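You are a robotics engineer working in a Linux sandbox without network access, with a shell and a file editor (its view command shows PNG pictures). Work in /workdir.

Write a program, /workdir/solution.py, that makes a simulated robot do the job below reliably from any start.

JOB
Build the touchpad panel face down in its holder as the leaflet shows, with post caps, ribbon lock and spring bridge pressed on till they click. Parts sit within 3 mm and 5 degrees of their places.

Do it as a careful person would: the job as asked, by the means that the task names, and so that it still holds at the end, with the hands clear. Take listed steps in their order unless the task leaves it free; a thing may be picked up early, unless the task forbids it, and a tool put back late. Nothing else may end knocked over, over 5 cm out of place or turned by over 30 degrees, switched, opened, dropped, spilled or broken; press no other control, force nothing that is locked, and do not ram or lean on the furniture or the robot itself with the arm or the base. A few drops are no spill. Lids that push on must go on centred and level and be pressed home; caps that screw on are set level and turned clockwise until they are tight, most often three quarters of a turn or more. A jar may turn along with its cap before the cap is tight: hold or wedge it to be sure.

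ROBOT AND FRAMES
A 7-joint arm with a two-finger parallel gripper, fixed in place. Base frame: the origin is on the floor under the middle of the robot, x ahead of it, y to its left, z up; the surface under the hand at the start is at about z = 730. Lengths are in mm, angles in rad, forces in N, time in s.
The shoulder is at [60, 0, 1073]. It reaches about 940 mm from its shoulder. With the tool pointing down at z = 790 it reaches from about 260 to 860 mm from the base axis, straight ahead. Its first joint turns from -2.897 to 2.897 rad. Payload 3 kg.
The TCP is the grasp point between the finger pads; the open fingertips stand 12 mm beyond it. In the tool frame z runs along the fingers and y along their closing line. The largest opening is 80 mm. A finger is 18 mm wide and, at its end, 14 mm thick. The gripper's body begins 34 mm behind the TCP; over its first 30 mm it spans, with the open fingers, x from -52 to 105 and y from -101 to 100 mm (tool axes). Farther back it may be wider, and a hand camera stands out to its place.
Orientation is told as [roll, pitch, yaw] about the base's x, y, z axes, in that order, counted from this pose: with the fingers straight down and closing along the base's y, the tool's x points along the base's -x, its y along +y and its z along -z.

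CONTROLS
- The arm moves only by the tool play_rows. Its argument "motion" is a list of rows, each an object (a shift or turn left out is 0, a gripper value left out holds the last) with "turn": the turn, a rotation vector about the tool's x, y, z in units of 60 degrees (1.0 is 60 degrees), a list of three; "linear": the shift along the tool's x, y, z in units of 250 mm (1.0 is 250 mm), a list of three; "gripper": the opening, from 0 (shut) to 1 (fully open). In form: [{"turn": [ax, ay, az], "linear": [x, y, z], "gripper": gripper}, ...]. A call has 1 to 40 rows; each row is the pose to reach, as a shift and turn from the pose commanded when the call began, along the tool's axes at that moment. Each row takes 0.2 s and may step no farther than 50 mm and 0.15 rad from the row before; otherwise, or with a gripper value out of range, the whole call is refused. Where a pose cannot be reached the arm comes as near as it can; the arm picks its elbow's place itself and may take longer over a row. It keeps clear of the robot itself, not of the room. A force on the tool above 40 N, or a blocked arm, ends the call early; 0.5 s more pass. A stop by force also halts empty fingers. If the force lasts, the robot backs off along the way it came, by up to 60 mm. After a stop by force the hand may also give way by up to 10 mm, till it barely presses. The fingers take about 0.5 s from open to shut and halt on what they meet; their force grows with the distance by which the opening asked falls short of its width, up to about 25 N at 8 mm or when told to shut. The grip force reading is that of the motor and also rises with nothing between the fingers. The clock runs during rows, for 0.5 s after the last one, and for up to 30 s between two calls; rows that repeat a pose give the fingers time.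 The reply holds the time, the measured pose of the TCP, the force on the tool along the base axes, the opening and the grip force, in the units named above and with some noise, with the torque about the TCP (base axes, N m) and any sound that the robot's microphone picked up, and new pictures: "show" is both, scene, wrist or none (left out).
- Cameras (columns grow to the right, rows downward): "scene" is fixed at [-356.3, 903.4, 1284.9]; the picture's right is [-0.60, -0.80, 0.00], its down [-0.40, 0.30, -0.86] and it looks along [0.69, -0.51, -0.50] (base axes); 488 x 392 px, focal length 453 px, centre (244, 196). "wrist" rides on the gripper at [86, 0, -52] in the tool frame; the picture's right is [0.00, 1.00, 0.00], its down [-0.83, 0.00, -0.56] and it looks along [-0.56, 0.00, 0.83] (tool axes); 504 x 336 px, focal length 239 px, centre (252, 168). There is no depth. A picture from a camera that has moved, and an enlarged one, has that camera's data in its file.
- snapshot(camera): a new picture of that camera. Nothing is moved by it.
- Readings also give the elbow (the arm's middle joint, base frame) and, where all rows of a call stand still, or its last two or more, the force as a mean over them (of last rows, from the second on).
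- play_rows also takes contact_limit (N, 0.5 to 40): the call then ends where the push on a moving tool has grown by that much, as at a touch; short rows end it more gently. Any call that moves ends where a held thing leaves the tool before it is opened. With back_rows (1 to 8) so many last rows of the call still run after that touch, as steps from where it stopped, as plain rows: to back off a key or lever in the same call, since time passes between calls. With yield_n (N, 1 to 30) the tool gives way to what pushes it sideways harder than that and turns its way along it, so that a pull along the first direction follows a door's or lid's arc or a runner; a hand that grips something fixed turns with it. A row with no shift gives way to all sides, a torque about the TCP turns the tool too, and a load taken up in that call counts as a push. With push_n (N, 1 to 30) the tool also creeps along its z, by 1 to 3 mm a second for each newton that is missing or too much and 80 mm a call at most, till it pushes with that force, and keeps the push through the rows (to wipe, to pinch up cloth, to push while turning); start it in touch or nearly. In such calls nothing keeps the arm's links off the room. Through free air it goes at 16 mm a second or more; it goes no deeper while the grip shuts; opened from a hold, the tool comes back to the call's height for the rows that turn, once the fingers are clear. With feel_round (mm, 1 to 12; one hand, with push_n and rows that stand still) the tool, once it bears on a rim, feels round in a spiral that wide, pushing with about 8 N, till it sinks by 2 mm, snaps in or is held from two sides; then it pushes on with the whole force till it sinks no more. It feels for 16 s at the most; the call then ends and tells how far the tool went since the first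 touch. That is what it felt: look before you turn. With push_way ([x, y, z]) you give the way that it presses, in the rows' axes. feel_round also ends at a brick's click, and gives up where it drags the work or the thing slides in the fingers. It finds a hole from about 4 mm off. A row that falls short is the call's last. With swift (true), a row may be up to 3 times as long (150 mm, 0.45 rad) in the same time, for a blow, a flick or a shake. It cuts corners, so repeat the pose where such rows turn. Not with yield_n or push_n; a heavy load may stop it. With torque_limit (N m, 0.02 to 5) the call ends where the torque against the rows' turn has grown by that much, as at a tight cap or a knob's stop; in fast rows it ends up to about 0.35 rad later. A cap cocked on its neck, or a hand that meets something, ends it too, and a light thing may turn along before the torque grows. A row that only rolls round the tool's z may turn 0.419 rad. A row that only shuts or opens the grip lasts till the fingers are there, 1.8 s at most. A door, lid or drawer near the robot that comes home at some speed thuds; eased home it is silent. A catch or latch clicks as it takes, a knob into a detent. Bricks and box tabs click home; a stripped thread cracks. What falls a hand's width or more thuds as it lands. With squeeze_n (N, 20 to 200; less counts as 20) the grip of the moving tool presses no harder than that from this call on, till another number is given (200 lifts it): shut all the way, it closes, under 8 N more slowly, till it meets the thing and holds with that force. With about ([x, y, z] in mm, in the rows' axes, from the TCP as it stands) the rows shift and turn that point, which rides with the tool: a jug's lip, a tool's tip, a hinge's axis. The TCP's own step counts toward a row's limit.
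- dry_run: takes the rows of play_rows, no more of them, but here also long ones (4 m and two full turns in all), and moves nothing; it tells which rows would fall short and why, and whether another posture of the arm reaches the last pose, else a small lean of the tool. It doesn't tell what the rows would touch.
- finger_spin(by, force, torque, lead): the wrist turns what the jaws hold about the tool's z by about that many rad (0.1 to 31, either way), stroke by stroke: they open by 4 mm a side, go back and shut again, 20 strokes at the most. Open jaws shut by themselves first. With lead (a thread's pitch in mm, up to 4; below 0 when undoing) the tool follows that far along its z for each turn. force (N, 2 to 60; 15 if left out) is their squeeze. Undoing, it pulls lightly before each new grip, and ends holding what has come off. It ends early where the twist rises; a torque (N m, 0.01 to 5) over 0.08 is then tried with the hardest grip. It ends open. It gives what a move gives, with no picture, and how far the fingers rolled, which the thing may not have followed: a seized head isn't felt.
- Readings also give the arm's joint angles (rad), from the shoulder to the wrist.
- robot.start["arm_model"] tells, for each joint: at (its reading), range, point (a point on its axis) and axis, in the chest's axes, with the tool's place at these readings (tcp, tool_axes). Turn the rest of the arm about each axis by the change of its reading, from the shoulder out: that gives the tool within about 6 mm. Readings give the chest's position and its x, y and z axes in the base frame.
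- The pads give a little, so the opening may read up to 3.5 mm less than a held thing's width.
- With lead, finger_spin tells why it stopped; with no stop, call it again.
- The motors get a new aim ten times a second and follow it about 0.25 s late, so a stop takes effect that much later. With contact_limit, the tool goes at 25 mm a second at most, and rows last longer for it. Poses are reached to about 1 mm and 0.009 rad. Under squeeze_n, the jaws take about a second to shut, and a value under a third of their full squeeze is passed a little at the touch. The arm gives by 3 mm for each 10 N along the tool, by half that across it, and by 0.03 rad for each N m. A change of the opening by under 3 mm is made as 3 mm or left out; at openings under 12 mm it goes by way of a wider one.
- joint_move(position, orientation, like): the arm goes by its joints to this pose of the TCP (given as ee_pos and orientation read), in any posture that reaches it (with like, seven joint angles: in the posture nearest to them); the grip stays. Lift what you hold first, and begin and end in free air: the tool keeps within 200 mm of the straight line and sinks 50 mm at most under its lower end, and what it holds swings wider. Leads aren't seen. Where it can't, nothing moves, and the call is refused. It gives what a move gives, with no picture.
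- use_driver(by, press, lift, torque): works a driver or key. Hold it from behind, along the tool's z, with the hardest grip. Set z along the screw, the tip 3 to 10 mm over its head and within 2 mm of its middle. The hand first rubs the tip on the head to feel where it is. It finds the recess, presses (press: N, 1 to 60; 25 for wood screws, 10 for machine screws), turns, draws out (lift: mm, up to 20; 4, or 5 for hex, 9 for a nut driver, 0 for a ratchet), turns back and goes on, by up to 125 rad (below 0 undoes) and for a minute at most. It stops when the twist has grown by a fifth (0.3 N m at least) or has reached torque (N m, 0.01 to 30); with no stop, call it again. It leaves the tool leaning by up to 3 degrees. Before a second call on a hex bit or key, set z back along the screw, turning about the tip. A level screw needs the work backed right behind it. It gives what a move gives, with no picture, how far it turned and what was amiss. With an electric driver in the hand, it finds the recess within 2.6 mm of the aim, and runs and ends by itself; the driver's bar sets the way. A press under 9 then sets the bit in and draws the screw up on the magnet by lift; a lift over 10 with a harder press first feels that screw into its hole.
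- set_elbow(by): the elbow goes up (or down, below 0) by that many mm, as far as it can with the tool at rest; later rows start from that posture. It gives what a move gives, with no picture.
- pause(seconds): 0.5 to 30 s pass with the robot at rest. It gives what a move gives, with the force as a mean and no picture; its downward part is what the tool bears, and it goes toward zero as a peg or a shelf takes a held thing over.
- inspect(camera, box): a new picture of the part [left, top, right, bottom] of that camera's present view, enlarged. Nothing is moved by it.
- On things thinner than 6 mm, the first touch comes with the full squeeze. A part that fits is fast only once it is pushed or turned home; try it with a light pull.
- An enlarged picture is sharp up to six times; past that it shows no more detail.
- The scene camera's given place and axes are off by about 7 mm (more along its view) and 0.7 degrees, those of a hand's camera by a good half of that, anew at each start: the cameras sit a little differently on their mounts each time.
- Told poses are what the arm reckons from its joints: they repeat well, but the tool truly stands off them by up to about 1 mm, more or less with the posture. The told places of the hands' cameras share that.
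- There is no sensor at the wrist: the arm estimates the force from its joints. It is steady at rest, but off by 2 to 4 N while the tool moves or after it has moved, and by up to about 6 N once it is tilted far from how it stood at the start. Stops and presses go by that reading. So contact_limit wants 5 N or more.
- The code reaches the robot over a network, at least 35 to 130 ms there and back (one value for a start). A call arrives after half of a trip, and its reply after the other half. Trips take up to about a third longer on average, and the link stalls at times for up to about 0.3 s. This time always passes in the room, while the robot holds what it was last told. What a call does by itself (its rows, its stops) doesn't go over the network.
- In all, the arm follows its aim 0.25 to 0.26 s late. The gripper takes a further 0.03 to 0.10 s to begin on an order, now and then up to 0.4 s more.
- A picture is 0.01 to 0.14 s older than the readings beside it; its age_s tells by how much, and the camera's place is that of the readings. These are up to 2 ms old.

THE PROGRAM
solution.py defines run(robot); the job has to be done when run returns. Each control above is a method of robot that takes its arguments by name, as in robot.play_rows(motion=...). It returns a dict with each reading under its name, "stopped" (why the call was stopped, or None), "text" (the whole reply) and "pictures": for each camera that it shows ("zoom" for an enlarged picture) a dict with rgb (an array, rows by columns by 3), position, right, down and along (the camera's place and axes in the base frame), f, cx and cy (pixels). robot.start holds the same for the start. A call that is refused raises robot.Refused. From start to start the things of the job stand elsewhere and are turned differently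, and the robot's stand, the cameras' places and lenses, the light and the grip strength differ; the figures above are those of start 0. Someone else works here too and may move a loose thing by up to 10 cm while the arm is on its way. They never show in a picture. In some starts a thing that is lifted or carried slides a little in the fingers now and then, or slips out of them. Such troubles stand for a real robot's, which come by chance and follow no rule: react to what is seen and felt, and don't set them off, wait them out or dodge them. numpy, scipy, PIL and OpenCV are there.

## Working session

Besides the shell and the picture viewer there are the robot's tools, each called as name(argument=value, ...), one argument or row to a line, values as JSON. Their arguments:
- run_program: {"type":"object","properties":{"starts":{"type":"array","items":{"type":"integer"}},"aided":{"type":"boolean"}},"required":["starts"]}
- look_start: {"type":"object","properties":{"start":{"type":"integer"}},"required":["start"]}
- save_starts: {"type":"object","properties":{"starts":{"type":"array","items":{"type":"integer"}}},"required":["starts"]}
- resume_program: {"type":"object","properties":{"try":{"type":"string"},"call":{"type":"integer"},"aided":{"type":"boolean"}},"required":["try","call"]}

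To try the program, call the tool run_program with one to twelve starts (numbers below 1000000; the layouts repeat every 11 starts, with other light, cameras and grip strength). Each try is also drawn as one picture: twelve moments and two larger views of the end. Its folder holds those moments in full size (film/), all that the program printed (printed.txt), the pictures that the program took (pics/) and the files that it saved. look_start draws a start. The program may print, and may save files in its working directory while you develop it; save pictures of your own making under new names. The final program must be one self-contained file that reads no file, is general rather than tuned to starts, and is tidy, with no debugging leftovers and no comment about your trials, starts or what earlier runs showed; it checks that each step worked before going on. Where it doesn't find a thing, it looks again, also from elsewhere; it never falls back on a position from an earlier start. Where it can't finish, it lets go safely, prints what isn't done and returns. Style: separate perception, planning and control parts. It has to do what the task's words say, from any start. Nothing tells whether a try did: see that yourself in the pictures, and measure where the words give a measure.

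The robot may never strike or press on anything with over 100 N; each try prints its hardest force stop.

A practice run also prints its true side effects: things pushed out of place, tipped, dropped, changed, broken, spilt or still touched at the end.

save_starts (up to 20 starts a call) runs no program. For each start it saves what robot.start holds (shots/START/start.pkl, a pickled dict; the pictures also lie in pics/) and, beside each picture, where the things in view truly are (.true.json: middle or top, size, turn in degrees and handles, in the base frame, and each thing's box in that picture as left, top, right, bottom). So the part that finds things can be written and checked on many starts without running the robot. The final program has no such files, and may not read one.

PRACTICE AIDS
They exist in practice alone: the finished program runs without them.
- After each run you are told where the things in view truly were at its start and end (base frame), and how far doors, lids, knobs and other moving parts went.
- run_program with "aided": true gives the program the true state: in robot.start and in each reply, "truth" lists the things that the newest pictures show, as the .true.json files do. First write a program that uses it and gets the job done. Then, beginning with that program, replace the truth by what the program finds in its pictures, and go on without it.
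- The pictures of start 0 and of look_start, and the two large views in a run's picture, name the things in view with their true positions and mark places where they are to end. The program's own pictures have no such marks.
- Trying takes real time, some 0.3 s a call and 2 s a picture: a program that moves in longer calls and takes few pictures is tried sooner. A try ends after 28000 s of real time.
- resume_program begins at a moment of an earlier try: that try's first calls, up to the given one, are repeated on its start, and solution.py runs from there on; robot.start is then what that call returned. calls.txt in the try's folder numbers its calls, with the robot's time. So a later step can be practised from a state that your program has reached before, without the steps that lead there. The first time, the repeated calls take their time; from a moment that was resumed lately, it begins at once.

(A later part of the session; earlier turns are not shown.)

run_program(
  starts=[23,24,25,26,27,28,29,30,31,32,33],
  aided=true,
)

```text
start 23: the program ran to its end; ended at 493 s after 367 calls; force stops 0; side effects: none; picture: runs/016_start23/film.png
truly, at the start (base frame, mm): display lens middle [214.0, 591.0, 737.0], turned 73.0 degrees; touchpad middle [709.0, 273.0, 745.0], turned 166.0 degrees; backing plate middle [301.0, 727.0, 736.0], turned 83.0 degrees; circuit board middle [249.0, 387.0, 742.0], turned -60.0 degrees; grey spacer middle [424.0, 122.0, 738.0], turned 34.0 degrees; grey spacer middle [286.0, 510.0, 738.0], turned -55.0 degrees; grey spacer middle [600.0, 474.0, 738.0], turned 86.0 degrees; grey spacer middle [457.0, 194.0, 738.0], turned -81.0 degrees; door button middle [832.0, 178.0, 742.0], turned 145.0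 degrees; button spring middle [781.0, -10.0, 738.0], turned -99.0 degrees; post cap middle [363.0, 259.0, 736.0], turned 156.0 degrees; post cap middle [634.0, -60.0, 736.0], turned -157.0 degrees; post cap middle [444.0, 252.0, 736.0], turned 24.0 degrees; post cap middle [556.0, 418.0, 736.0], turned 138.0 degrees; ribbon lock middle [689.0, 22.0, 737.0], turned -45.0 degrees; spring bridge middle [608.0, 163.0, 743.0], turned 93.0 degrees
truly, at the end (base frame, mm): display lens middle [423.0, 431.0, 743.0], turned -45.0 degrees; backing plate middle [465.0, 389.0, 750.0], turned -45.0 degrees; circuit board middle [465.0, 390.0, 773.0], turned -45.0 degrees; grey spacer middle [556.0, 360.0, 753.0], turned 66.0 degrees; grey spacer middle [435.0, 480.0, 753.0], turned 22.0 degrees; grey spacer middle [374.0, 419.0, 753.0], turned 175.0 degrees; grey spacer middle [495.0, 299.0, 753.0], turned -66.0 degrees; door button middle [561.0, 294.0, 748.0], turned 135.0 degrees; button spring middle [562.0, 294.0, 759.0], turned -25.0 degrees; post cap middle [435.0, 480.0, 770.0], turned 156.0 degrees; post cap middle [495.0, 299.0, 770.0], turned -111.0 degrees; post cap middle [374.0, 419.0, 770.0], turned 40.0 degrees; post cap middle [555.0, 360.0, 770.0], turned 121.0 degrees; ribbon lock middle [509.0, 346.0, 770.0], turned -45.0 degrees; spring bridge middle [561.0, 294.0, 765.0], turned 135.0 degrees; panel frame middle [490.0, 364.0, 753.0], turned -45.0 degrees

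start 24: the program ran to its end; ended at 530 s after 394 calls; force stops 0; side effects: none; picture: runs/016_start24/film.png
truly, at the start (base frame, mm): display lens middle [550.0, 605.0, 737.0], turned -160.0 degrees; touchpad middle [739.0, -159.0, 745.0], turned 172.0 degrees; backing plate middle [691.0, 537.0, 736.0], turned -175.0 degrees; circuit board middle [477.0, 422.0, 742.0], turned 107.0 degrees; grey spacer middle [460.0, 551.0, 738.0], turned -138.0 degrees; grey spacer middle [469.0, 42.0, 738.0], turned 122.0 degrees; grey spacer middle [460.0, -85.0, 738.0], turned -66.0 degrees; grey spacer middle [630.0, 410.0, 738.0], turned 153.0 degrees; door button middle [666.0, -33.0, 742.0], turned -68.0 degrees; button spring middle [409.0, -216.0, 738.0], turned -32.0 degrees; post cap middle [537.0, -87.0, 736.0], turned 42.0 degrees; post cap middle [571.0, -117.0, 736.0], turned -95.0 degrees; post cap middle [601.0, -217.0, 736.0], turned -52.0 degrees; post cap middle [484.0, -16.0, 736.0], turned -154.0 degrees; ribbon lock middle [611.0, -103.0, 737.0], turned -179.0 degrees; spring bridge middle [387.0, -85.0, 743.0], turned 8.0 degrees
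truly, at the end (base frame, mm): display lens middle [604.0, 256.0, 743.0], turned 90.0 degrees; backing plate middle [605.0, 197.0, 750.0], turned -90.0 degrees; circuit board middle [605.0, 197.0, 773.0], turned -90.0 degrees; grey spacer middle [562.0, 112.0, 753.0], turned 131.0 degrees; grey spacer middle [562.0, 282.0, 753.0], turned -153.0 degrees; grey spacer middle [648.0, 112.0, 753.0], turned -51.0 degrees; grey spacer middle [648.0, 282.0, 753.0], turned -149.0 degrees; door button middle [605.0, 61.0, 748.0], turned -90.0 degrees; button spring middle [605.0, 61.0, 759.0], turned -5.0 degrees; post cap middle [648.0, 281.0, 770.0], turned 57.0 degrees; post cap middle [562.0, 111.0, 770.0], turned -77.0 degrees; post cap middle [648.0, 111.0, 770.0], turned -36.0 degrees; post cap middle [562.0, 281.0, 770.0], turned -154.0 degrees; ribbon lock middle [605.0, 135.0, 770.0], turned -91.0 degrees; spring bridge middle [605.0, 61.0, 765.0], turned 90.0 degrees; panel frame middle [605.0, 160.0, 753.0], turned -90.0 degrees

start 25: the program ran to its end; ended at 579 s after 437 calls; force stops 1, the hardest at 40 N; side effects: none; picture: runs/016_start25/film.png
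truly, at the start (base frame, mm): display lens middle [35.0, 533.0, 737.0], turned 175.0 degrees; touchpad middle [618.0, 279.0, 745.0], turned -52.0 degrees; backing plate middle [259.0, 791.0, 736.0], turned 61.0 degrees; circuit board middle [179.0, 594.0, 742.0], turned 130.0 degrees; grey spacer middle [325.0, 297.0, 738.0], turned -162.0 degrees; grey spacer middle [357.0, 732.0, 738.0], turned 72.0 degrees; grey spacer middle [309.0, 391.0, 738.0], turned -51.0 degrees; grey spacer middle [347.0, 327.0, 738.0], turned 116.0 degrees; door button middle [695.0, 104.0, 742.0], turned -131.0 degrees; post cap middle [521.0, 484.0, 736.0], turned 104.0 degrees; post cap middle [445.0, 138.0, 736.0], turned 138.0 degrees; post cap middle [455.0, 573.0, 736.0], turned -37.0 degrees; ribbon lock middle [262.0, 316.0, 737.0], turned 126.0 degrees; spring bridge middle [555.0, 222.0, 743.0], turned 46.0 degrees; blue plug middle [-14.0, 711.0, 736.0], turned -45.0 degrees; blue plug middle [-45.0, 742.0, 736.0], turned -45.0 degrees
truly, at the end (base frame, mm): display lens middle [352.0, 501.0, 743.0], turned 135.0 degrees; backing plate middle [395.0, 460.0, 750.0], turned -45.0 degrees; circuit board middle [395.0, 460.0, 773.0], turned -45.0 degrees; grey spacer middle [486.0, 430.0, 753.0], turned -160.0 degrees; grey spacer middle [425.0, 369.0, 753.0], turned 71.0 degrees; door button middle [490.0, 363.0, 748.0], turned -45.0 degrees; button spring middle [490.0, 363.0, 759.0], turned 122.0 degrees; post cap middle [365.0, 550.0, 770.0], turned 110.0 degrees; post cap middle [486.0, 429.0, 770.0], turned 166.0 degrees; post cap middle [425.0, 368.0, 770.0], turned -113.0 degrees; ribbon lock middle [439.0, 416.0, 770.0], turned 135.0 degrees; spring bridge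 middle [491.0, 364.0, 765.0], turned 135.0 degrees; panel frame middle [421.0, 434.0, 753.0], turned -45.0 degrees; leaflet middle [633.0, 619.0, 863.0], turned -48.0 degrees
the display lens could not be gripped
the ribbon lock is gone

start 26: the program ran to its end; ended at 539 s after 387 calls; force stops 0; side effects: none; picture: runs/016_start26/film.png
truly, at the start (base frame, mm): display lens middle [82.0, 639.0, 737.0], turned -140.0 degrees; touchpad middle [790.0, 368.0, 745.0], turned 46.0 degrees; backing plate middle [322.0, 819.0, 736.0], turned 70.0 degrees; circuit board middle [257.0, 525.0, 742.0], turned -121.0 degrees; grey spacer middle [664.0, 499.0, 738.0], turned -90.0 degrees; grey spacer middle [411.0, 695.0, 738.0], turned 91.0 degrees; grey spacer middle [402.0, 436.0, 738.0], turned 145.0 degrees; grey spacer middle [422.0, 379.0, 738.0], turned 175.0 degrees; door button middle [549.0, 209.0, 742.0], turned -142.0 degrees; button spring middle [664.0, 350.0, 738.0], turned -117.0 degrees; post cap middle [675.0, 261.0, 736.0], turned -158.0 degrees; post cap middle [600.0, 245.0, 736.0], turned -114.0 degrees; post cap middle [515.0, 637.0, 736.0], turned -47.0 degrees; post cap middle [769.0, 450.0, 736.0], turned 112.0 degrees; ribbon lock middle [442.0, 255.0, 737.0], turned -150.0 degrees; spring bridge middle [769.0, 217.0, 743.0], turned 25.0 degrees
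truly, at the end (base frame, mm): display lens middle [459.0, 538.0, 743.0], turned 135.0 degrees; backing plate middle [502.0, 495.0, 750.0], turned -45.0 degrees; circuit board middle [502.0, 495.0, 773.0], turned -45.0 degrees; grey spacer middle [593.0, 465.0, 753.0], turned -90.0 degrees; grey spacer middle [532.0, 404.0, 753.0], turned 74.0 degrees; door button middle [597.0, 400.0, 748.0], turned -45.0 degrees; button spring middle [597.0, 399.0, 759.0], turned -39.0 degrees; post cap middle [531.0, 404.0, 770.0], turned -143.0 degrees; post cap middle [472.0, 585.0, 770.0], turned -100.0 degrees; post cap middle [411.0, 525.0, 770.0], turned -64.0 degrees; post cap middle [592.0, 465.0, 770.0], turned 118.0 degrees; ribbon lock middle [546.0, 451.0, 770.0], turned 135.0 degrees; spring bridge middle [597.0, 399.0, 765.0], turned 135.0 degrees; panel frame middle [527.0, 469.0, 753.0], turned -45.0 degrees; leaflet middle [675.0, 698.0, 863.0], turned -48.0 degrees

start 27: the program ran to its end; ended at 547 s after 403 calls; force stops 0; side effects: none; picture: runs/016_start27/film.png
truly, at the start (base frame, mm): display lens middle [389.0, 677.0, 737.0], turned -50.0 degrees; touchpad middle [689.0, 320.0, 745.0], turned -25.0 degrees; backing plate middle [305.0, 829.0, 736.0], turned 90.0 degrees; circuit board middle [202.0, 552.0, 742.0], turned -28.0 degrees; grey spacer middle [360.0, 420.0, 738.0], turned 22.0 degrees; grey spacer middle [401.0, 372.0, 738.0], turned 110.0 degrees; grey spacer middle [623.0, 258.0, 738.0], turned -140.0 degrees; grey spacer middle [497.0, 306.0, 738.0], turned 125.0 degrees; door button middle [824.0, 219.0, 742.0], turned 114.0 degrees; button spring middle [671.0, 145.0, 738.0], turned 97.0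 degrees; post cap middle [553.0, 308.0, 736.0], turned -105.0 degrees; post cap middle [437.0, 422.0, 736.0], turned 27.0 degrees; post cap middle [510.0, 616.0, 736.0], turned -39.0 degrees; post cap middle [326.0, 388.0, 736.0], turned -11.0 degrees; ribbon lock middle [605.0, 541.0, 737.0], turned -156.0 degrees; spring bridge middle [547.0, 223.0, 743.0], turned -124.0 degrees
truly, at the end (base frame, mm): display lens middle [423.0, 573.0, 743.0], turned -45.0 degrees; backing plate middle [465.0, 532.0, 750.0], turned -45.0 degrees; circuit board middle [465.0, 532.0, 773.0], turned -45.0 degrees; grey spacer middle [375.0, 561.0, 753.0], turned 98.0 degrees; grey spacer middle [436.0, 622.0, 753.0], turned -159.0 degrees; grey spacer middle [556.0, 502.0, 753.0], turned -124.0 degrees; grey spacer middle [495.0, 441.0, 753.0], turned 122.0 degrees; door button middle [561.0, 436.0, 748.0], turned 135.0 degrees; button spring middle [561.0, 436.0, 759.0], turned 126.0 degrees; post cap middle [495.0, 441.0, 770.0], turned -120.0 degrees; post cap middle [375.0, 561.0, 770.0], turned 27.0 degrees; post cap middle [556.0, 501.0, 770.0], turned -25.0 degrees; post cap middle [436.0, 622.0, 770.0], turned -25.0 degrees; ribbon lock middle [509.0, 488.0, 770.0], turned 135.0 degrees; spring bridge middle [561.0, 436.0, 765.0], turned -45.0 degrees; panel frame middle [491.0, 506.0, 753.0], turned -45.0 degrees
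the display lens could not be gripped

start 28: the program ran to its end; ended at 531 s after 390 calls; force stops 0; side effects: none; picture: runs/016_start28/film.png
truly, at the start (base frame, mm): display lens middle [333.0, 573.0, 737.0], turned -5.0 degrees; touchpad middle [641.0, 178.0, 745.0], turned -132.0 degrees; backing plate middle [238.0, 684.0, 736.0], turned 69.0 degrees; circuit board middle [80.0, 473.0, 742.0], turned 125.0 degrees; grey spacer middle [406.0, 532.0, 738.0], turned -61.0 degrees; grey spacer middle [182.0, 349.0, 738.0], turned -89.0 degrees; grey spacer middle [280.0, 228.0, 738.0], turned 75.0 degrees; grey spacer middle [324.0, 248.0, 738.0], turned 26.0 degrees; door button middle [528.0, 197.0, 742.0], turned 128.0 degrees; button spring middle [778.0, 58.0, 738.0], turned 172.0 degrees; post cap middle [502.0, -23.0, 736.0], turned 32.0 degrees; post cap middle [555.0, -12.0, 736.0], turned -20.0 degrees; post cap middle [320.0, 311.0, 736.0], turned -157.0 degrees; post cap middle [482.0, 36.0, 736.0], turned 27.0 degrees; ribbon lock middle [822.0, 294.0, 737.0], turned 123.0 degrees; spring bridge middle [731.0, 0.0, 743.0], turned 92.0 degrees
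truly, at the end (base frame, mm): display lens middle [353.0, 431.0, 743.0], turned -46.0 degrees; touchpad middle [407.0, 378.0, 752.0], turned -45.0 degrees; backing plate middle [395.0, 390.0, 750.0], turned -45.0 degrees; circuit board middle [396.0, 389.0, 773.0], turned -45.0 degrees; grey spacer middle [305.0, 419.0, 753.0], turned 19.0 degrees; grey spacer middle [366.0, 480.0, 753.0], turned -26.0 degrees; grey spacer middle [486.0, 360.0, 753.0], turned 71.0 degrees; grey spacer middle [425.0, 299.0, 753.0], turned 22.0 degrees; door button middle [491.0, 294.0, 748.0], turned 135.0 degrees; button spring middle [492.0, 295.0, 759.0], turned -108.0 degrees; post cap middle [425.0, 299.0, 770.0], turned 77.0 degrees; post cap middle [486.0, 359.0, 770.0], turned 24.0 degrees; post cap middle [305.0, 419.0, 770.0], turned -158.0 degrees; post cap middle [366.0, 480.0, 770.0], turned 72.0 degrees; ribbon lock middle [816.0, 319.0, 737.0], turned -168.0 degrees; spring bridge middle [491.0, 294.0, 765.0], turned 135.0 degrees
the ribbon lock could not be gripped
the ribbon lock cannot be reached
the button spring slipped out of the fingers

start 29: the program ran to its end; ended at 758 s after 540 calls; force stops 0; side effects: none; picture: runs/016_start29/film.png
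truly, at the start (base frame, mm): display lens middle [116.0, 657.0, 737.0], turned 57.0 degrees; touchpad middle [650.0, 213.0, 745.0], turned -144.0 degrees; backing plate middle [318.0, 804.0, 736.0], turned -17.0 degrees; circuit board middle [233.0, 570.0, 742.0], turned 53.0 degrees; grey spacer middle [117.0, 585.0, 738.0], turned -66.0 degrees; grey spacer middle [581.0, 643.0, 738.0], turned 50.0 degrees; grey spacer middle [436.0, 398.0, 738.0], turned -152.0 degrees; grey spacer middle [504.0, 649.0, 738.0], turned 9.0 degrees; door button middle [594.0, 309.0, 742.0], turned 124.0 degrees; button spring middle [286.0, 478.0, 738.0], turned 100.0 degrees; post cap middle [390.0, 370.0, 736.0], turned -137.0 degrees; post cap middle [639.0, 531.0, 736.0], turned 67.0 degrees; post cap middle [757.0, 208.0, 736.0], turned -155.0 degrees; post cap middle [746.0, 496.0, 736.0], turned -124.0 degrees; ribbon lock middle [378.0, 321.0, 737.0], turned 8.0 degrees; spring bridge middle [752.0, 91.0, 743.0], turned -158.0 degrees
truly, at the end (base frame, mm): display lens middle [422.0, 573.0, 743.0], turned -44.0 degrees; backing plate middle [465.0, 531.0, 750.0], turned -45.0 degrees; circuit board middle [466.0, 531.0, 773.0], turned -45.0 degrees; grey spacer middle [496.0, 441.0, 753.0], turned -112.0 degrees; grey spacer middle [556.0, 502.0, 753.0], turned 52.0 degrees; grey spacer middle [435.0, 622.0, 753.0], turned -63.0 degrees; grey spacer middle [375.0, 561.0, 753.0], turned 44.0 degrees; door button middle [564.0, 438.0, 757.0], turned 135.0 degrees; button spring middle [566.0, 440.0, 767.0], turned 74.0 degrees; post cap middle [435.0, 621.0, 770.0], turned -138.0 degrees; post cap middle [375.0, 560.0, 770.0], turned 67.0 degrees; post cap middle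 [542.0, 419.0, 744.0], turned -164.0 degrees; post cap middle [495.0, 441.0, 770.0], turned -108.0 degrees; ribbon lock middle [510.0, 487.0, 770.0], turned -44.0 degrees; spring bridge middle [562.0, 436.0, 773.0], turned -44.0 degrees; panel frame middle [491.0, 506.0, 753.0], turned -45.0 degrees
the backing plate slipped out of the fingers
the post cap slipped out of the fingers
no post cap was found
no post cap was found
the door button does not go into its place
the button spring does not go into its place
the spring bridge does not click

start 30: the program ran to its end; ended at 467 s after 374 calls; force stops 0; side effects: none; picture: runs/016_start30/film.png
truly, at the start (base frame, mm): display lens middle [462.0, 497.0, 737.0], turned 158.0 degrees; touchpad middle [648.0, -140.0, 745.0], turned 161.0 degrees; backing plate middle [663.0, 396.0, 736.0], turned -170.0 degrees; circuit board middle [483.0, 345.0, 742.0], turned -86.0 degrees; grey spacer middle [455.0, -118.0, 738.0], turned -112.0 degrees; grey spacer middle [476.0, -178.0, 738.0], turned -133.0 degrees; grey spacer middle [439.0, 113.0, 738.0], turned 57.0 degrees; grey spacer middle [482.0, -6.0, 738.0], turned 120.0 degrees; door button middle [543.0, -130.0, 742.0], turned 170.0 degrees; button spring middle [777.0, 44.0, 738.0], turned -52.0 degrees; post cap middle [525.0, 15.0, 736.0], turned 66.0 degrees; post cap middle [483.0, -211.0, 736.0], turned 89.0 degrees; post cap middle [545.0, 101.0, 736.0], turned -120.0 degrees; post cap middle [776.0, 133.0, 736.0], turned -79.0 degrees; ribbon lock middle [508.0, 152.0, 737.0], turned 172.0 degrees; spring bridge middle [637.0, -268.0, 743.0], turned -71.0 degrees
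truly, at the end (base frame, mm): display lens middle [655.0, 205.0, 743.0], turned 90.0 degrees; backing plate middle [654.0, 145.0, 750.0], turned -90.0 degrees; circuit board middle [655.0, 145.0, 773.0], turned -90.0 degrees; grey spacer middle [612.0, 61.0, 753.0], turned -98.0 degrees; grey spacer middle [698.0, 60.0, 753.0], turned -71.0 degrees; grey spacer middle [698.0, 230.0, 753.0], turned 132.0 degrees; grey spacer middle [612.0, 230.0, 753.0], turned -155.0 degrees; door button middle [654.0, 10.0, 748.0], turned -90.0 degrees; button spring middle [655.0, 11.0, 759.0], turned -68.0 degrees; post cap middle [612.0, 60.0, 770.0], turned 67.0 degrees; post cap middle [698.0, 60.0, 770.0], turned 115.0 degrees; post cap middle [698.0, 230.0, 770.0], turned -114.0 degrees; post cap middle [612.0, 230.0, 770.0], turned -95.0 degrees; ribbon lock middle [655.0, 83.0, 770.0], turned 90.0 degrees; spring bridge middle [655.0, 10.0, 765.0], turned -90.0 degrees; panel frame middle [655.0, 109.0, 753.0], turned -90.0 degrees
the touchpad could not be gripped

start 31: the program ran to its end; ended at 472 s after 355 calls; force stops 0; side effects: none; picture: runs/016_start31/film.png
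truly, at the start (base frame, mm): display lens middle [11.0, 614.0, 737.0], turned -17.0 degrees; touchpad middle [672.0, 293.0, 745.0], turned 163.0 degrees; backing plate middle [257.0, 766.0, 736.0], turned 51.0 degrees; circuit board middle [164.0, 562.0, 742.0], turned 141.0 degrees; grey spacer middle [114.0, 481.0, 738.0], turned 175.0 degrees; grey spacer middle [417.0, 229.0, 738.0], turned -21.0 degrees; grey spacer middle [133.0, 429.0, 738.0], turned 105.0 degrees; grey spacer middle [571.0, 209.0, 738.0], turned -120.0 degrees; door button middle [559.0, 473.0, 742.0], turned 97.0 degrees; button spring middle [344.0, 217.0, 738.0], turned 120.0 degrees; post cap middle [511.0, 262.0, 736.0], turned -64.0 degrees; post cap middle [382.0, 310.0, 736.0], turned 127.0 degrees; post cap middle [236.0, 381.0, 736.0], turned -178.0 degrees; ribbon lock middle [526.0, 92.0, 737.0], turned -1.0 degrees; spring bridge middle [718.0, 101.0, 743.0], turned -166.0 degrees; panel frame middle [420.0, 434.0, 753.0], turned -45.0 degrees
truly, at the end (base frame, mm): backing plate middle [395.0, 459.0, 750.0], turned -45.0 degrees; circuit board middle [395.0, 460.0, 773.0], turned -45.0 degrees; grey spacer middle [424.0, 369.0, 753.0], turned 128.0 degrees; grey spacer middle [305.0, 489.0, 753.0], turned 83.0 degrees; grey spacer middle [486.0, 429.0, 753.0], turned -89.0 degrees; door button middle [490.0, 363.0, 748.0], turned 135.0 degrees; button spring middle [490.0, 363.0, 759.0], turned 135.0 degrees; post cap middle [424.0, 368.0, 770.0], turned -4.0 degrees; post cap middle [304.0, 489.0, 770.0], turned 124.0 degrees; post cap middle [365.0, 549.0, 770.0], turned 163.0 degrees; post cap middle [485.0, 429.0, 770.0], turned 87.0 degrees; ribbon lock middle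 [439.0, 416.0, 770.0], turned -46.0 degrees; spring bridge middle [490.0, 363.0, 765.0], turned -45.0 degrees; panel frame middle [420.0, 433.0, 753.0], turned -45.0 degrees; leaflet middle [627.0, 641.0, 863.0], turned -43.0 degrees

start 32: the program ran to its end; ended at 496 s after 376 calls; force stops 0; side effects: none; picture: runs/016_start32/film.png
truly, at the start (base frame, mm): display lens middle [-13.0, 567.0, 737.0], turned -116.0 degrees; touchpad middle [568.0, 212.0, 745.0], turned -128.0 degrees; backing plate middle [327.0, 717.0, 736.0], turned 5.0 degrees; circuit board middle [195.0, 532.0, 742.0], turned 123.0 degrees; grey spacer middle [493.0, 529.0, 738.0], turned 150.0 degrees; grey spacer middle [268.0, 374.0, 738.0], turned -92.0 degrees; grey spacer middle [351.0, 269.0, 738.0], turned 103.0 degrees; grey spacer middle [549.0, 469.0, 738.0], turned -67.0 degrees; door button middle [744.0, 140.0, 742.0], turned -130.0 degrees; post cap middle [443.0, 566.0, 736.0], turned -97.0 degrees; post cap middle [386.0, 250.0, 736.0], turned -96.0 degrees; post cap middle [579.0, 73.0, 736.0], turned 7.0 degrees; post cap middle [604.0, 422.0, 736.0], turned -101.0 degrees; ribbon lock middle [672.0, 264.0, 737.0], turned -109.0 degrees; spring bridge middle [644.0, 38.0, 743.0], turned -81.0 degrees; blue plug middle [21.0, 676.0, 736.0], turned -45.0 degrees
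truly, at the end (base frame, mm): display lens middle [387.0, 466.0, 743.0], turned 135.0 degrees; backing plate middle [430.0, 424.0, 750.0], turned -45.0 degrees; circuit board middle [431.0, 423.0, 773.0], turned -45.0 degrees; grey spacer middle [340.0, 453.0, 753.0], turned -116.0 degrees; grey spacer middle [400.0, 514.0, 753.0], turned -33.0 degrees; grey spacer middle [520.0, 394.0, 753.0], turned 179.0 degrees; grey spacer middle [460.0, 333.0, 753.0], turned -67.0 degrees; door button middle [525.0, 327.0, 748.0], turned -45.0 degrees; button spring middle [525.0, 327.0, 759.0], turned 62.0 degrees; post cap middle [339.0, 453.0, 770.0], turned -111.0 degrees; post cap middle [400.0, 514.0, 770.0], turned -78.0 degrees; post cap middle [521.0, 394.0, 770.0], turned 81.0 degrees; post cap middle [460.0, 333.0, 770.0], turned -102.0 degrees; ribbon lock middle [474.0, 379.0, 770.0], turned -44.0 degrees; spring bridge middle [525.0, 328.0, 765.0], turned -45.0 degrees; panel frame middle [455.0, 398.0, 753.0], turned -45.0 degrees
the grey spacer could not be gripped

start 33: the program ran to its end; ended at 481 s after 379 calls; force stops 0; side effects: none; picture: runs/016_start33/film.png
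truly, at the start (base frame, mm): display lens middle [241.0, 592.0, 737.0], turned 75.0 degrees; touchpad middle [641.0, 350.0, 745.0], turned -137.0 degrees; backing plate middle [283.0, 810.0, 736.0], turned -48.0 degrees; circuit board middle [96.0, 582.0, 742.0], turned 134.0 degrees; grey spacer middle [234.0, 349.0, 738.0], turned 11.0 degrees; grey spacer middle [174.0, 639.0, 738.0], turned 27.0 degrees; grey spacer middle [533.0, 219.0, 738.0], turned -106.0 degrees; grey spacer middle [178.0, 465.0, 738.0], turned -37.0 degrees; door button middle [730.0, 271.0, 742.0], turned -16.0 degrees; button spring middle [379.0, 309.0, 738.0], turned 77.0 degrees; post cap middle [625.0, 245.0, 736.0], turned -14.0 degrees; post cap middle [537.0, 120.0, 736.0], turned -29.0 degrees; post cap middle [276.0, 414.0, 736.0], turned -27.0 degrees; post cap middle [331.0, 239.0, 736.0], turned 96.0 degrees; ribbon lock middle [275.0, 327.0, 737.0], turned -74.0 degrees; spring bridge middle [652.0, 155.0, 743.0], turned -136.0 degrees
truly, at the end (base frame, mm): display lens middle [352.0, 502.0, 743.0], turned 135.0 degrees; backing plate middle [395.0, 459.0, 750.0], turned -45.0 degrees; circuit board middle [395.0, 458.0, 773.0], turned -45.0 degrees; grey spacer middle [304.0, 488.0, 753.0], turned 40.0 degrees; grey spacer middle [425.0, 369.0, 753.0], turned -3.0 degrees; grey spacer middle [486.0, 429.0, 753.0], turned -91.0 degrees; grey spacer middle [365.0, 550.0, 753.0], turned 23.0 degrees; door button middle [490.0, 364.0, 748.0], turned -45.0 degrees; button spring middle [491.0, 364.0, 759.0], turned 77.0 degrees; post cap middle [424.0, 368.0, 770.0], turned 1.0 degrees; post cap middle [485.0, 429.0, 770.0], turned -2.0 degrees; post cap middle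 [304.0, 488.0, 770.0], turned -41.0 degrees; post cap middle [365.0, 549.0, 770.0], turned 96.0 degrees; ribbon lock middle [439.0, 414.0, 770.0], turned -45.0 degrees; spring bridge middle [490.0, 363.0, 765.0], turned -45.0 degrees; panel frame middle [420.0, 433.0, 753.0], turned -45.0 degrees
the circuit board could not be gripped
```

```bash
cd /workdir; cp solution.py dev/sol_016.py; for s in 23 24 25 26 27 28 29 30 31 32 33; do echo "== $s $(grep -m1 '^mount' runs/016_start$s/log.txt | sed 's/.*frame//' | cut -c1-90) feel=$(grep -c '^feel' runs/016_start$s/log.txt) $(grep -c DROPPED runs/016_start$s/log.txt)"; done; ls runs/016_start23; cat runs/016_start28/printed.txt | head -20
```

```text
== 23  [490.5 364.0 736.5|0.000 0.000 -0.787] [(0.84), (0.69), (0.83), (0.69)] feel=2 0
== 24  [603.3 159.4 735.5|-0.000 -0.000 -1.571] [(0.88), (0.74), (0.84), (0.79)] feel=2 0
== 25  [420.5 434.8 737.0|0.000 0.000 -0.784] [(0.85), (0.71), (0.84), (0.71)] feel=3 0
== 26  [526.3 470.3 737.0|0.000 0.000 -0.785] [(0.82), (0.72), (0.8), (0.79)] feel=2 0
== 27  [490.5 505.0 736.7|0.000 0.000 -0.784] [(0.84), (0.74), (0.83), (0.74)] feel=1 0
== 28  [419.7 362.5 736.0|0.000 0.000 -0.784] [(0.82), (0.71), (0.81), (0.71)] feel=0 1
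== 29  [490.5 504.8 736.8|0.000 0.000 -0.786] [(0.82), (0.68), (0.83), (0.67)] feel=6 2
== 30  [653.8 109.9 736.4|-0.000 -0.000 -1.573] [(0.88), (0.74), (0.84), (0.72)] feel=2 0
== 31  [420.4 433.5 737.3|0.000 0.000 -0.786] [(0.84), (0.71), (0.81), (0.72)] feel=5 0
== 32  [456.1 398.6 737.0|0.000 0.000 -0.786] [(0.84), (0.71), (0.8), (0.71)] feel=3 0
== 33  [420.3 433.9 736.3|0.000 0.000 -0.785] [(0.83), (0.79), (0.88), (0.8)] feel=2 0
calls.txt
d
film
film.png
log.txt
pics
printed.txt
solution.py
the ribbon lock could not be gripped
the ribbon lock cannot be reached
the button spring slipped out of the fingers
```

```bash
cd /workdir && for s in 23 24 25 26 27 28 29 30 31 32 33; do echo "== $s"; awk '/^stock/{c++} c<=9 && /^stock/' runs/016_start$s/log.txt | grep "lock\|lens\|spacer" | cut -c7-230; done
```

```text
== 23
display lens [([-355.0, -37.0], (0.57)), ([-629.0, 325.0], (0.39))]
ribbon lock [([381.0, -100.0], (0.99)), ([-506.0, -108.0], (0.33))]
grey spacer [([-248.0, -42.0], (0.78)), ([470.0, -58.0], (0.74)), ([123.0, -218.0], (0.73)), ([-1.0, 155.0], (0.7)), ([97.0, -144.0], (0.65)), ([-194.0, 298.0], (0.33)), ([457.0, -61.0], (0.32)), ([-627.0, -121.0], (0.31))]
== 24
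display lens [([-445.0, -54.0], (0.51))]
ribbon lock [([262.0, 7.0], (0.97)), ([-507.0, -100.0], (0.34)), ([-550.0, -100.0], (0.34))]
grey spacer [([117.0, -135.0], (0.86)), ([-391.0, -143.0], (0.81)), ([-250.0, 26.0], (0.8)), ([244.0, -145.0], (0.78)), ([374.0, -196.0], (0.52)), ([205.0, 349.0], (0.49)), ([-680.0, 74.0], (0.4))]
== 25
display lens [([-343.0, -203.0], (0.5))]
ribbon lock []
grey spacer [([30.0, -164.0], (0.79)), ([372.0, 66.0], (0.68)), ([-50.0, -110.0], (0.62)), ([24.0, -128.0], (0.59)), ([-255.0, 165.0], (0.56)), ([233.0, 349.0], (0.48)), ([363.0, 57.0], (0.48)), ([-603.0, -120.0], (0.32))]
== 26
display lens [([-435.0, -194.0], (0.49)), ([-261.0, 217.0], (0.35)), ([-708.0, 200.0], (0.3))]
ribbon lock [([94.0, -212.0], (0.74))]
grey spacer [([-65.0, -112.0], (0.79)), ([-9.0, -137.0], (0.77)), ([-241.0, 76.0], (0.73)), ([182.0, 14.0], (0.72)), ([78.0, 117.0], (0.71))]
== 27
display lens [([-194.0, 49.0], (0.8))]
ribbon lock [([56.0, 104.0], (0.93))]
grey spacer [([382.0, -128.0], (0.82)), ([31.0, -159.0], (0.81)), ([-32.0, -153.0], (0.77)), ([268.0, -81.0], (0.72)), ([145.0, -137.0], (0.72)), ([-625.0, -122.0], (0.36))]
== 28
display lens [([-208.0, 84.0], (0.83)), ([-123.0, 293.0], (0.34))]
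ribbon lock [([332.0, 232.0], (0.93))]
grey spacer [([465.0, 35.0], (0.8)), ([14.0, -151.0], (0.77)), ([-158.0, -179.0], (0.75)), ([-130.0, 106.0], (0.72)), ([-4.0, -194.0], (0.69)), ([458.0, 20.0], (0.37)), ([-607.0, 354.0], (0.32)), ([-592.0, -100.0], (0.32))]
== 29
display lens [([-371.0, -157.0], (0.54))]
ribbon lock [([52.0, -207.0], (0.62)), ([-550.0, -98.0], (0.32))]
grey spacer [([-126.0, -165.0], (0.68)), ([37.0, -114.0], (0.67)), ([-93.0, 111.0], (0.67)), ([-35.0, 161.0], (0.66)), ([-320.0, -208.0], (0.61))]
== 30
display lens [([-385.0, -193.0], (0.6))]
ribbon lock [([-45.0, -147.0], (0.68)), ([-551.0, -101.0], (0.32)), ([-507.0, -101.0], (0.3))]
grey spacer [([227.0, -199.0], (0.84)), ([116.0, -173.0], (0.82)), ([-3.0, -216.0], (0.8)), ([287.0, -178.0], (0.79)), ([68.0, 121.0], (0.73)), ([-678.0, 71.0], (0.5))]
== 31
display lens [([-419.0, -158.0], (0.34))]
ribbon lock [([316.0, -168.0], (0.98))]
grey spacer [([-199.0, -206.0], (0.68)), ([-249.0, -183.0], (0.65)), ([266.0, -53.0], (0.64)), ([144.0, -150.0], (0.61)), ([100.0, -208.0], (0.56))]
== 32
display lens [([-449.0, -213.0], (0.54)), ([234.0, -265.0], (0.39)), ([-109.0, 296.0], (0.33))]
ribbon lock [([248.0, 56.0], (0.93))]
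grey spacer [([17.0, -166.0], (0.81)), ([-114.0, -150.0], (0.81)), ([373.0, 215.0], (0.75)), ([16.0, 117.0], (0.75)), ([-66.0, 118.0], (0.72)), ([-683.0, 74.0], (0.46))]
== 33
display lens [([-239.0, -16.0], (0.59)), ([-111.0, 356.0], (0.48))]
ribbon lock [([-25.0, -177.0], (0.68)), ([-551.0, -105.0], (0.32)), ([-507.0, -106.0], (0.32))]
grey spacer [([-318.0, -29.0], (0.86)), ([-71.0, -192.0], (0.8)), ([-194.0, -149.0], (0.8)), ([231.0, -73.0], (0.78)), ([58.0, -121.0], (0.6))]
```

```bash
cd /workdir && for s in 23 24 25 26 27 28 29 30 31 32 33; do echo "== $s"; grep -h "^examined" runs/016_start$s/log.txt | grep -v True | cut -c1-150;  grep "^take" runs/016_start$s/log.txt | grep -v "None$" | cut -c1-200; grep "^fetch" runs/016_start$s/log.txt | grep "((\|(\[" | cut -c1-120; done
```

```text
== 23
examined button spring [-0.2 0.3 0.0|0.000 0.000 0.000] False T(0.2 -0.8 -0.5 yaw 0 tilt 0)
fetch post cap ([-1.44, -0.5, 0.0, 0.25], 5.3) [ 8. 82.  0.]
== 24
examined button spring [-0.6 0.7 0.0|0.000 0.000 -0.000] False T(1.4 -0.2 0.5 yaw 0 tilt 0)
fetch backing plate ([0.0, 0.3, 0.0, 0.0], 1.5) [-378.   88.    0.]
== 25
examined display lens [-72.3 57.9 0.0|0.000 0.000 0.121] False T(1.7 -0.1 -1.0 yaw -0 tilt 0)
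examined button spring [5.5 -8.4 0.0|0.000 0.000 0.000] False T(0.7 -0.3 -1.0 yaw 0 tilt 0)
fetch backing plate ([3.14, 0.2, 0.0, 0.0], 1.1) [-366.  139.    0.]
== 26
examined button spring [-1.9 0.5 0.0|0.000 0.000 -0.000] False T(0.8 -0.9 -1.0 yaw 0 tilt 0)
fetch touchpad ([4.71, 0.4, 6.0, 0.0], 2.9) [259. 115.   0.]
fetch backing plate ([0.0, -0.4, 0.0, 0.0], 2.3) [-392.  103.    0.]
fetch post cap ([-0.93, 0.3, -6.0, 0.25], 3.7) [186. 156.   0.]
== 27
examined display lens [8.2 66.7 0.0|0.000 0.000 -0.001] False T(1.3 0.6 -0.7 yaw -0 tilt 0)
examined ribbon lock [-1.0 0.3 0.0|0.000 0.000 0.156] False T(0.5 0.9 -0.7 yaw -0 tilt 0)
examined button spring [-1.4 0.9 0.0|0.000 0.000 0.000] False T(1.6 0.2 -0.7 yaw 0 tilt 0)
fetch backing plate ([6.15, -0.5, 0.0, 0.0], 3.8) [-361.   98.    0.]
fetch post cap ([-1.68, -0.1, 0.0, 0.0], 2.1) [-65.  89.   0.]
fetch ribbon lock ([1.7, 0.0, 0.0, 0.0], 2.4) [ 56. 104.   0.]
== 28
examined ribbon lock [24.0 -8.5 0.0|0.000 0.000 1.188] False T(0.5 2.9 -0.0 yaw 1 tilt 0)
examined button spring [2.2 -1.4 0.0|0.000 0.000 0.000] False T(2.4 0.2 -0.0 yaw 0 tilt 0)
examined button spring [-2.1 -0.4 0.0|0.000 0.000 -0.000] False T(1.8 1.4 -0.0 yaw 0 tilt 0)
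examined spring bridge [-1.3 -0.5 0.0|0.000 0.000 -0.396] False T(1.5 1.4 -0.0 yaw -1 tilt 0)
fetch ribbon lock ([4.19, 0.4, 0.0, 0.25], 6.0) [332. 232.   0.]
fetch ribbon lock ([4.06, 0.3, 0.0, 0.25], 5.9) [335. 233.   0.]
fetch spring bridge ([2.75, 0.2, 0.0, 0.0], 3.8) [477. -38.   0.]
== 29
examined button spring [-0.2 0.1 0.0|0.000 0.000 0.000] False T(1.2 0.6 -0.8 yaw 0 tilt 0)
examined button spring [-0.0 -0.0 0.0|0.000 0.000 0.000] False T(1.4 1.2 -0.8 yaw 0 tilt 0)
fetch backing plate ([4.71, 0.3, 0.0, 0.0], 2.1) [-334.   90.    0.]
fetch backing plate ([4.71, 0.2, 0.0, 0.0], 1.9) [-327.   78.    0.]
fetch grey spacer ([-2.03, 0.2, 0.0, 0.0], 1.0) [-35. 160.   0.]
fetch post cap ([-1.26, 0.3, 0.0, 0.0], 1.2) [187. 172.   0.]
== 30
examined touchpad [-51.1 19.6 0.0|0.000 0.000 -0.029] False T(0.1 -0.5 -0.4 yaw -0 tilt 0)
examined button spring [-0.1 2.7 0.0|0.000 0.000 -0.000] False T(1.4 -0.3 -0.4 yaw 0 tilt 0)
== 31
examined button spring [-0.7 0.9 0.0|0.000 0.000 -0.000] False T(1.8 1.1 -1.3 yaw 0 tilt 0)
== 32
examined grey spacer [-34.4 46.7 0.0|0.000 0.000 0.000] False T(-1.2 1.1 -1.0 yaw 0 tilt 0)
examined button spring [8.5 3.5 0.0|0.000 0.000 0.000] False T(-0.8 0.6 -1.0 yaw 0 tilt 0)
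fetch grey spacer ([2.58, -0.7, -6.0, 0.0], 3.2) [373. 215.   0.]
fetch button spring ([2.58, -0.7, -18.0, 0.0], 4.9) [375. 224.   0.]
== 33
examined button spring [2.2 -1.3 0.0|0.000 0.000 0.000] False T(1.1 0.5 -0.3 yaw 0 tilt 0)
examined circuit board [31.0 -77.5 0.0|0.000 0.000 0.057] False T(0.7 1.2 -0.5 yaw 0 tilt 0)
fetch backing plate ([4.71, 0.3, -6.0, 0.0], 2.8) [-363.  169.    0.]
```

```bash
cd /workdir && grep -n "DROPPED" runs/016_start2[89]/log.txt; L=runs/016_start29/log.txt; for n in $(grep -n DROPPED $L | cut -d: -f1); do sed -n "$((n-12)),$((n+4))p" $L | cut -c1-220; echo ......; done;  L=runs/016_start28/log.txt; for n in $(grep -n DROPPED $L | cut -d: -f1); do sed -n "$((n-14)),$((n+4))p" $L | cut -c1-220; echo ......; done
```

```text
runs/016_start28/log.txt:301:DROPPED button spring the held thing left the tool; the commanded pose is now the measured one [631.1 235.7 816.2]
runs/016_start29/log.txt:78:DROPPED backing plate stopped in row 5: the held thing left the tool; the commanded pose is now the measured one [314.2 789.4 792.8]
runs/016_start29/log.txt:273:DROPPED post cap the held thing left the tool; the commanded pose is now the measured one [529.6 425.8 813.4]
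hover 92.9 [0.4 0.0 5.9|0.000 0.004 0.000] F [0.6, -0.1, -0.3] 24.9  
lower 94.5 [0.6 -1.5 1.9|-0.009 0.001 0.002] F [0.5, -0.8, 0.8] 24.9 stopped in row 5: the force on the tool changed by as much as was asked; the commanded pose now lies on the row's line, as far along as the tool got st
feel 105.4 [-0.4 -1.9 0.9|-0.028 -0.002 0.023] F [-1.0, -0.9, 1.1] 24.9 stopped in row 4: it sank and bears again, or is held from two sides; the commanded pose is now the measured one the tool went since the first touch
  pic 20 display lens placed
placed [-0.3 -1.5 -2.2|0.007 0.001 0.018] 0.94 101 T(1.1 0.2 -0.7 yaw 1 tilt 0)
STEP backing plate (-36, 0, 7) 110.1
fetch backing plate ([4.71, 0.3, 0.0, 0.0], 2.1) [-334.   90.    0.]
swing 112.8 None 
  pic 21 backing plate table
again backing plate 130 [((0.6), (0.53), ([0.62, 0.82, 0.94, 1.  , 1.  , 1.33]))]
examined backing plate [0.5 -0.3 0.0|0.000 0.000 -0.001] True T(-0.2 -0.2 -0.8 yaw -0 tilt 0)
take 119.0 [0.2 -0.5 0.3|-0.001 -0.002 -0.003] 47.6 42.6 None
DROPPED backing plate stopped in row 5: the held thing left the tool; the commanded pose is now the measured one [314.2 789.4 792.8]
  pic 22 loss
  pic 23 loss
LOSS [('backing plate', [-327.0, 78.0, -1.0], 0)]
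swing 125.9 None 
......
  pic 63 post cap placed
placed [0.1 0.7 -1.0|-0.001 0.004 -0.000] 0.85 67 T(0.5 1.2 -0.4 yaw 0 tilt 0)
STEP post cap (49, -43, 27.6) 371.7
fetch post cap  [397. -22.   0.]
swing 374.9 None 
  pic 64 post cap table
again post cap 16 [((1.5), (0.8), ([0.85, 0.9 , 1.  , 1.  , 1.  , 4.68]))]
examined post cap [1.4 -0.3 0.0|0.000 0.000 -0.000] True T(0.8 -0.3 -0.8 yaw 0 tilt 0)
take 380.6 [0.4 0.4 -0.1|0.004 -0.005 -0.001] 12.8 42.5 None
  pic 65 post cap gripped
held [-0.9 -0.1 1.5|-0.002 -0.001 0.000] 1.0 43 T(-0.9 0.1 0.9 yaw 0 tilt 0)
swing 384.3 the held thing left the tool; the commanded pose is now the measured one 
DROPPED post cap the held thing left the tool; the commanded pose is now the measured one [529.6 425.8 813.4]
  pic 66 loss
  pic 67 loss
LOSS [('post cap', [-121.0, 44.0, 33.0], 0), ('post cap', [-121.0, -42.0, 33.0], 0), ('post cap', [98.0, -14.0, 6.0], 90), ('post cap', [187.0, 175.0, -1.0], 0)]
swing 387.8 None 
......
  pic 70 grey spacer table
again grey spacer 16 [((3.3), (0.69), ([0.79, 0.78, 1.  , 1.  , 1.  , 4.42]))]
coil 0.21
examined button spring [2.2 -1.4 0.0|0.000 0.000 0.000] False T(2.4 0.2 -0.0 yaw 0 tilt 0)
fetch button spring  [467.  35.   0.]
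swing 426.6 None 
  pic 71 button spring table
again grey spacer 16 [((0.8), (0.7), ([0.78, 0.82, 1.  , 1.  , 1.  , 4.54]))]
coil 0.216
examined button spring [-0.0 0.6 0.0|0.000 0.000 -0.000] True T(2.4 -0.4 -0.0 yaw 0 tilt 0)
take 431.5 [-0.5 0.2 0.0|0.002 -0.000 -0.002] 12.6 34.3 None
  pic 72 button spring gripped
held [0.1 -0.2 0.2|-0.001 -0.001 -0.000] 0.76 67 T(-2.1 0.9 -1.0 yaw 0 tilt 0)
swing 435.4 the held thing left the tool; the commanded pose is now the measured one [-0.22, 0.19, 0.01, -0.36, 0.0, 0.15, 0.44]
DROPPED button spring the held thing left the tool; the commanded pose is now the measured one [631.1 235.7 816.2]
  pic 73 loss
  pic 74 loss
LOSS [('button spring', [291.0, 64.0, 2.0], 0)]
swing 438.2 None 
......
```

```bash
cd /workdir && grep -n -i "force" runs/016_start25/calls.txt | head; head -5 runs/016_start25/calls.txt; grep -n -i "40 N\|above\|stopped" runs/016_start25/log.txt | head; grep -h "^lower\|^feel\|^push" runs/016_start25/log.txt | cut -c1-200 | head -40
```

```text
1 0.1 s snapshot
2 4.6 s joint_move
3 5.4 s play_rows
4 5.5 s snapshot
5 9.3 s joint_move
110:lower 159.9 [0.5 -0.5 0.1|0.005 -0.000 -0.000] F [-3.4, 0.9, 1.2] 25.2 stopped in row 5: the force on the tool changed by as much as was asked; the commanded pose now lies on the row's line, as far along as the tool got stopped in row 5: the force on the tool changed by as much as was asked; the commanded pose now lies on the row's line, as far along as the tool got
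134:lower 204.4 [0.1 0.8 -1.3|0.003 -0.000 -0.000] F [-1.3, 0.3, -1.6] 27.8 stopped in row 15: the force on the tool changed by as much as was asked; the commanded pose now lies on the row's line, as far along as the tool got stopped in row 15: the force on the tool changed by as much as was asked; the commanded pose now lies on the row's line, as far along as the tool got
152:lower 230.2 [-0.0 0.2 -0.0|0.001 -0.001 -0.000] F [-1.2, 0.6, 0.7] 10.7 stopped in row 14: the force on the tool changed by as much as was asked; the commanded pose now lies on the row's line, as far along as the tool got stopped in row 14: the force on the tool changed by as much as was asked; the commanded pose now lies on the row's line, as far along as the tool got
188:lower 281.0 [-0.1 -0.3 -0.5|-0.005 0.002 0.001] F [-2.9, 0.0, 0.4] 10.7 stopped in row 14: the force on the tool changed by as much as was asked; the commanded pose now lies on the row's line, as far along as the tool got stopped in row 14: the force on the tool changed by as much as was asked; the commanded pose now lies on the row's line, as far along as the tool got
206:lower 303.4 [0.3 -0.0 -0.2|-0.000 -0.001 0.000] F [-1.5, 1.2, -0.5] 10.7 stopped in row 14: the force on the tool changed by as much as was asked; the commanded pose now lies on the row's line, as far along as the tool got stopped in row 14: the force on the tool changed by as much as was asked; the commanded pose now lies on the row's line, as far along as the tool got
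240:lower 350.8 [0.9 -0.1 6.8|-0.000 -0.002 0.000] F [-2.3, 0.4, 0.9] 12.6 stopped in row 5: the force on the tool changed by as much as was asked; the commanded pose now lies on the row's line, as far along as the tool got stopped in row 5: the force on the tool changed by as much as was asked; the commanded pose now lies on the row's line, as far along as the tool got
241:feel 355.6 [-1.6 1.3 1.2|0.001 -0.006 0.000] F [-0.4, 0.2, 1.2] 12.6 stopped in row 4: it sank and bears again, or is held from two sides; the commanded pose is now the measured one the tool went since the first touch: [-2.3, -1.6, -5.7] stopped in row 4: it sank and bears again, or is held from two sides; the commanded pose is now the measured one
259:lower 379.8 [0.1 0.6 0.5|0.005 0.005 -0.000] F [-0.1, 0.2, -0.6] 12.9 stopped in row 6: the force on the tool changed by as much as was asked; the commanded pose now lies on the row's line, as far along as the tool got stopped in row 6: the force on the tool changed by as much as was asked; the commanded pose now lies on the row's line, as far along as the tool got
277:lower 406.9 [0.2 0.3 0.7|0.002 -0.004 -0.000] F [-1.4, 0.4, -1.9] 12.6 stopped in row 6: the force on the tool changed by as much as was asked; the commanded pose now lies on the row's line, as far along as the tool got stopped in row 6: the force on the tool changed by as much as was asked; the commanded pose now lies on the row's line, as far along as the tool got
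340:lower 484.9 [-0.1 -1.0 1.0|0.004 -0.001 0.000] F [-2.4, 0.4, -1.2] 19.2 stopped in row 5: the force on the tool changed by as much as was asked; the commanded pose now lies on the row's line, as far along as the tool got stopped in row 5: the force on the tool changed by as much as was asked; the commanded pose now lies on the row's line, as far along as the tool got
lower 125.2 [0.4 -0.1 -0.2|-0.005 -0.002 -0.002] F [-1.3, 1.6, 2.3] 6.3  
lower 159.9 [0.5 -0.5 0.1|0.005 -0.000 -0.000] F [-3.4, 0.9, 1.2] 25.2 stopped in row 5: the force on the tool changed by as much as was asked; the commanded pose now lies on the row's line, as far al
lower 204.4 [0.1 0.8 -1.3|0.003 -0.000 -0.000] F [-1.3, 0.3, -1.6] 27.8 stopped in row 15: the force on the tool changed by as much as was asked; the commanded pose now lies on the row's line, as far 
lower 230.2 [-0.0 0.2 -0.0|0.001 -0.001 -0.000] F [-1.2, 0.6, 0.7] 10.7 stopped in row 14: the force on the tool changed by as much as was asked; the commanded pose now lies on the row's line, as far 
lower 255.3 [0.2 -0.5 -0.3|-0.001 -0.004 -0.002] F [-1.2, -1.4, 4.0] 10.7  
lower 281.0 [-0.1 -0.3 -0.5|-0.005 0.002 0.001] F [-2.9, 0.0, 0.4] 10.7 stopped in row 14: the force on the tool changed by as much as was asked; the commanded pose now lies on the row's line, as far 
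lower 303.4 [0.3 -0.0 -0.2|-0.000 -0.001 0.000] F [-1.5, 1.2, -0.5] 10.7 stopped in row 14: the force on the tool changed by as much as was asked; the commanded pose now lies on the row's line, as far
lower 329.9 [0.0 0.0 -1.1|-0.002 -0.001 0.004] F [-2.9, 1.3, 0.0] 31.8  
lower 350.8 [0.9 -0.1 6.8|-0.000 -0.002 0.000] F [-2.3, 0.4, 0.9] 12.6 stopped in row 5: the force on the tool changed by as much as was asked; the commanded pose now lies on the row's line, as far al
feel 355.6 [-1.6 1.3 1.2|0.001 -0.006 0.000] F [-0.4, 0.2, 1.2] 12.6 stopped in row 4: it sank and bears again, or is held from two sides; the commanded pose is now the measured one the tool went sinc
push 358.6 [-0.7 1.1 -0.2|0.000 -0.009 0.000] F [-6.6, -10.2, 27.0] 12.6  heard: snap
lower 379.8 [0.1 0.6 0.5|0.005 0.005 -0.000] F [-0.1, 0.2, -0.6] 12.9 stopped in row 6: the force on the tool changed by as much as was asked; the commanded pose now lies on the row's line, as far alo
push 382.0 [1.7 0.7 -1.9|0.008 -0.002 -0.000] F [-6.8, -9.7, 26.2] 12.6  heard: snap
lower 406.9 [0.2 0.3 0.7|0.002 -0.004 -0.000] F [-1.4, 0.4, -1.9] 12.6 stopped in row 6: the force on the tool changed by as much as was asked; the commanded pose now lies on the row's line, as far al
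push 409.1 [0.5 -0.2 -1.5|-0.002 -0.005 0.000] F [-8.9, -6.0, 26.4] 12.6  heard: snap
lower 433.4 [0.3 0.7 0.8|0.001 0.003 -0.000] F [-2.9, -1.6, 3.1] 12.9  
push 435.6 [0.5 0.5 -0.9|0.005 -0.003 -0.000] F [-8.7, -8.7, 27.7] 12.6  heard: snap
lower 484.9 [-0.1 -1.0 1.0|0.004 -0.001 0.000] F [-2.4, 0.4, -1.2] 19.2 stopped in row 5: the force on the tool changed by as much as was asked; the commanded pose now lies on the row's line, as far a
push 487.1 [-0.1 -0.8 -0.2|-0.001 -0.001 -0.001] F [-10.5, -9.3, 28.0] 19.2  heard: snap
lower 509.8 [-0.1 -0.4 3.3|-0.003 0.002 0.002] F [-0.3, 2.7, -2.5] 27.0 stopped in row 3: the force on the tool changed by as much as was asked; the commanded pose now lies on the row's line, as far a
feel 517.9 [-0.6 2.8 -0.5|-0.001 -0.004 -0.001] F [0.3, 1.3, -2.1] 27.0 stopped in row 4: it sank and bears again, or is held from two sides; the commanded pose is now the measured one the tool went s
lower 541.4 [0.6 -0.2 9.9|0.001 -0.004 -0.000] F [-2.6, 1.2, -1.5] 12.6 stopped in row 4: the force on the tool changed by as much as was asked; the commanded pose now lies on the row's line, as far a
feel 547.4 [-3.4 1.6 -0.2|0.002 0.003 -0.000] F [-1.0, 0.9, -1.7] 12.6 stopped in row 4: the force on the tool passed its limit at 40 N (the readings are from after the stop); the commanded pose is no
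lower 569.7 [-0.3 -1.0 -1.1|-0.002 0.001 -0.002] F [-0.2, 1.9, -1.0] 21.1 stopped in row 8: the force on the tool changed by as much as was asked; the commanded pose now lies on the row's line, as far
push 571.9 [-0.2 -2.4 -2.4|-0.011 0.008 -0.004] F [-6.2, -2.2, 24.5] 21.1  heard: snap stops so far: 1, the hardest at 40 N
```

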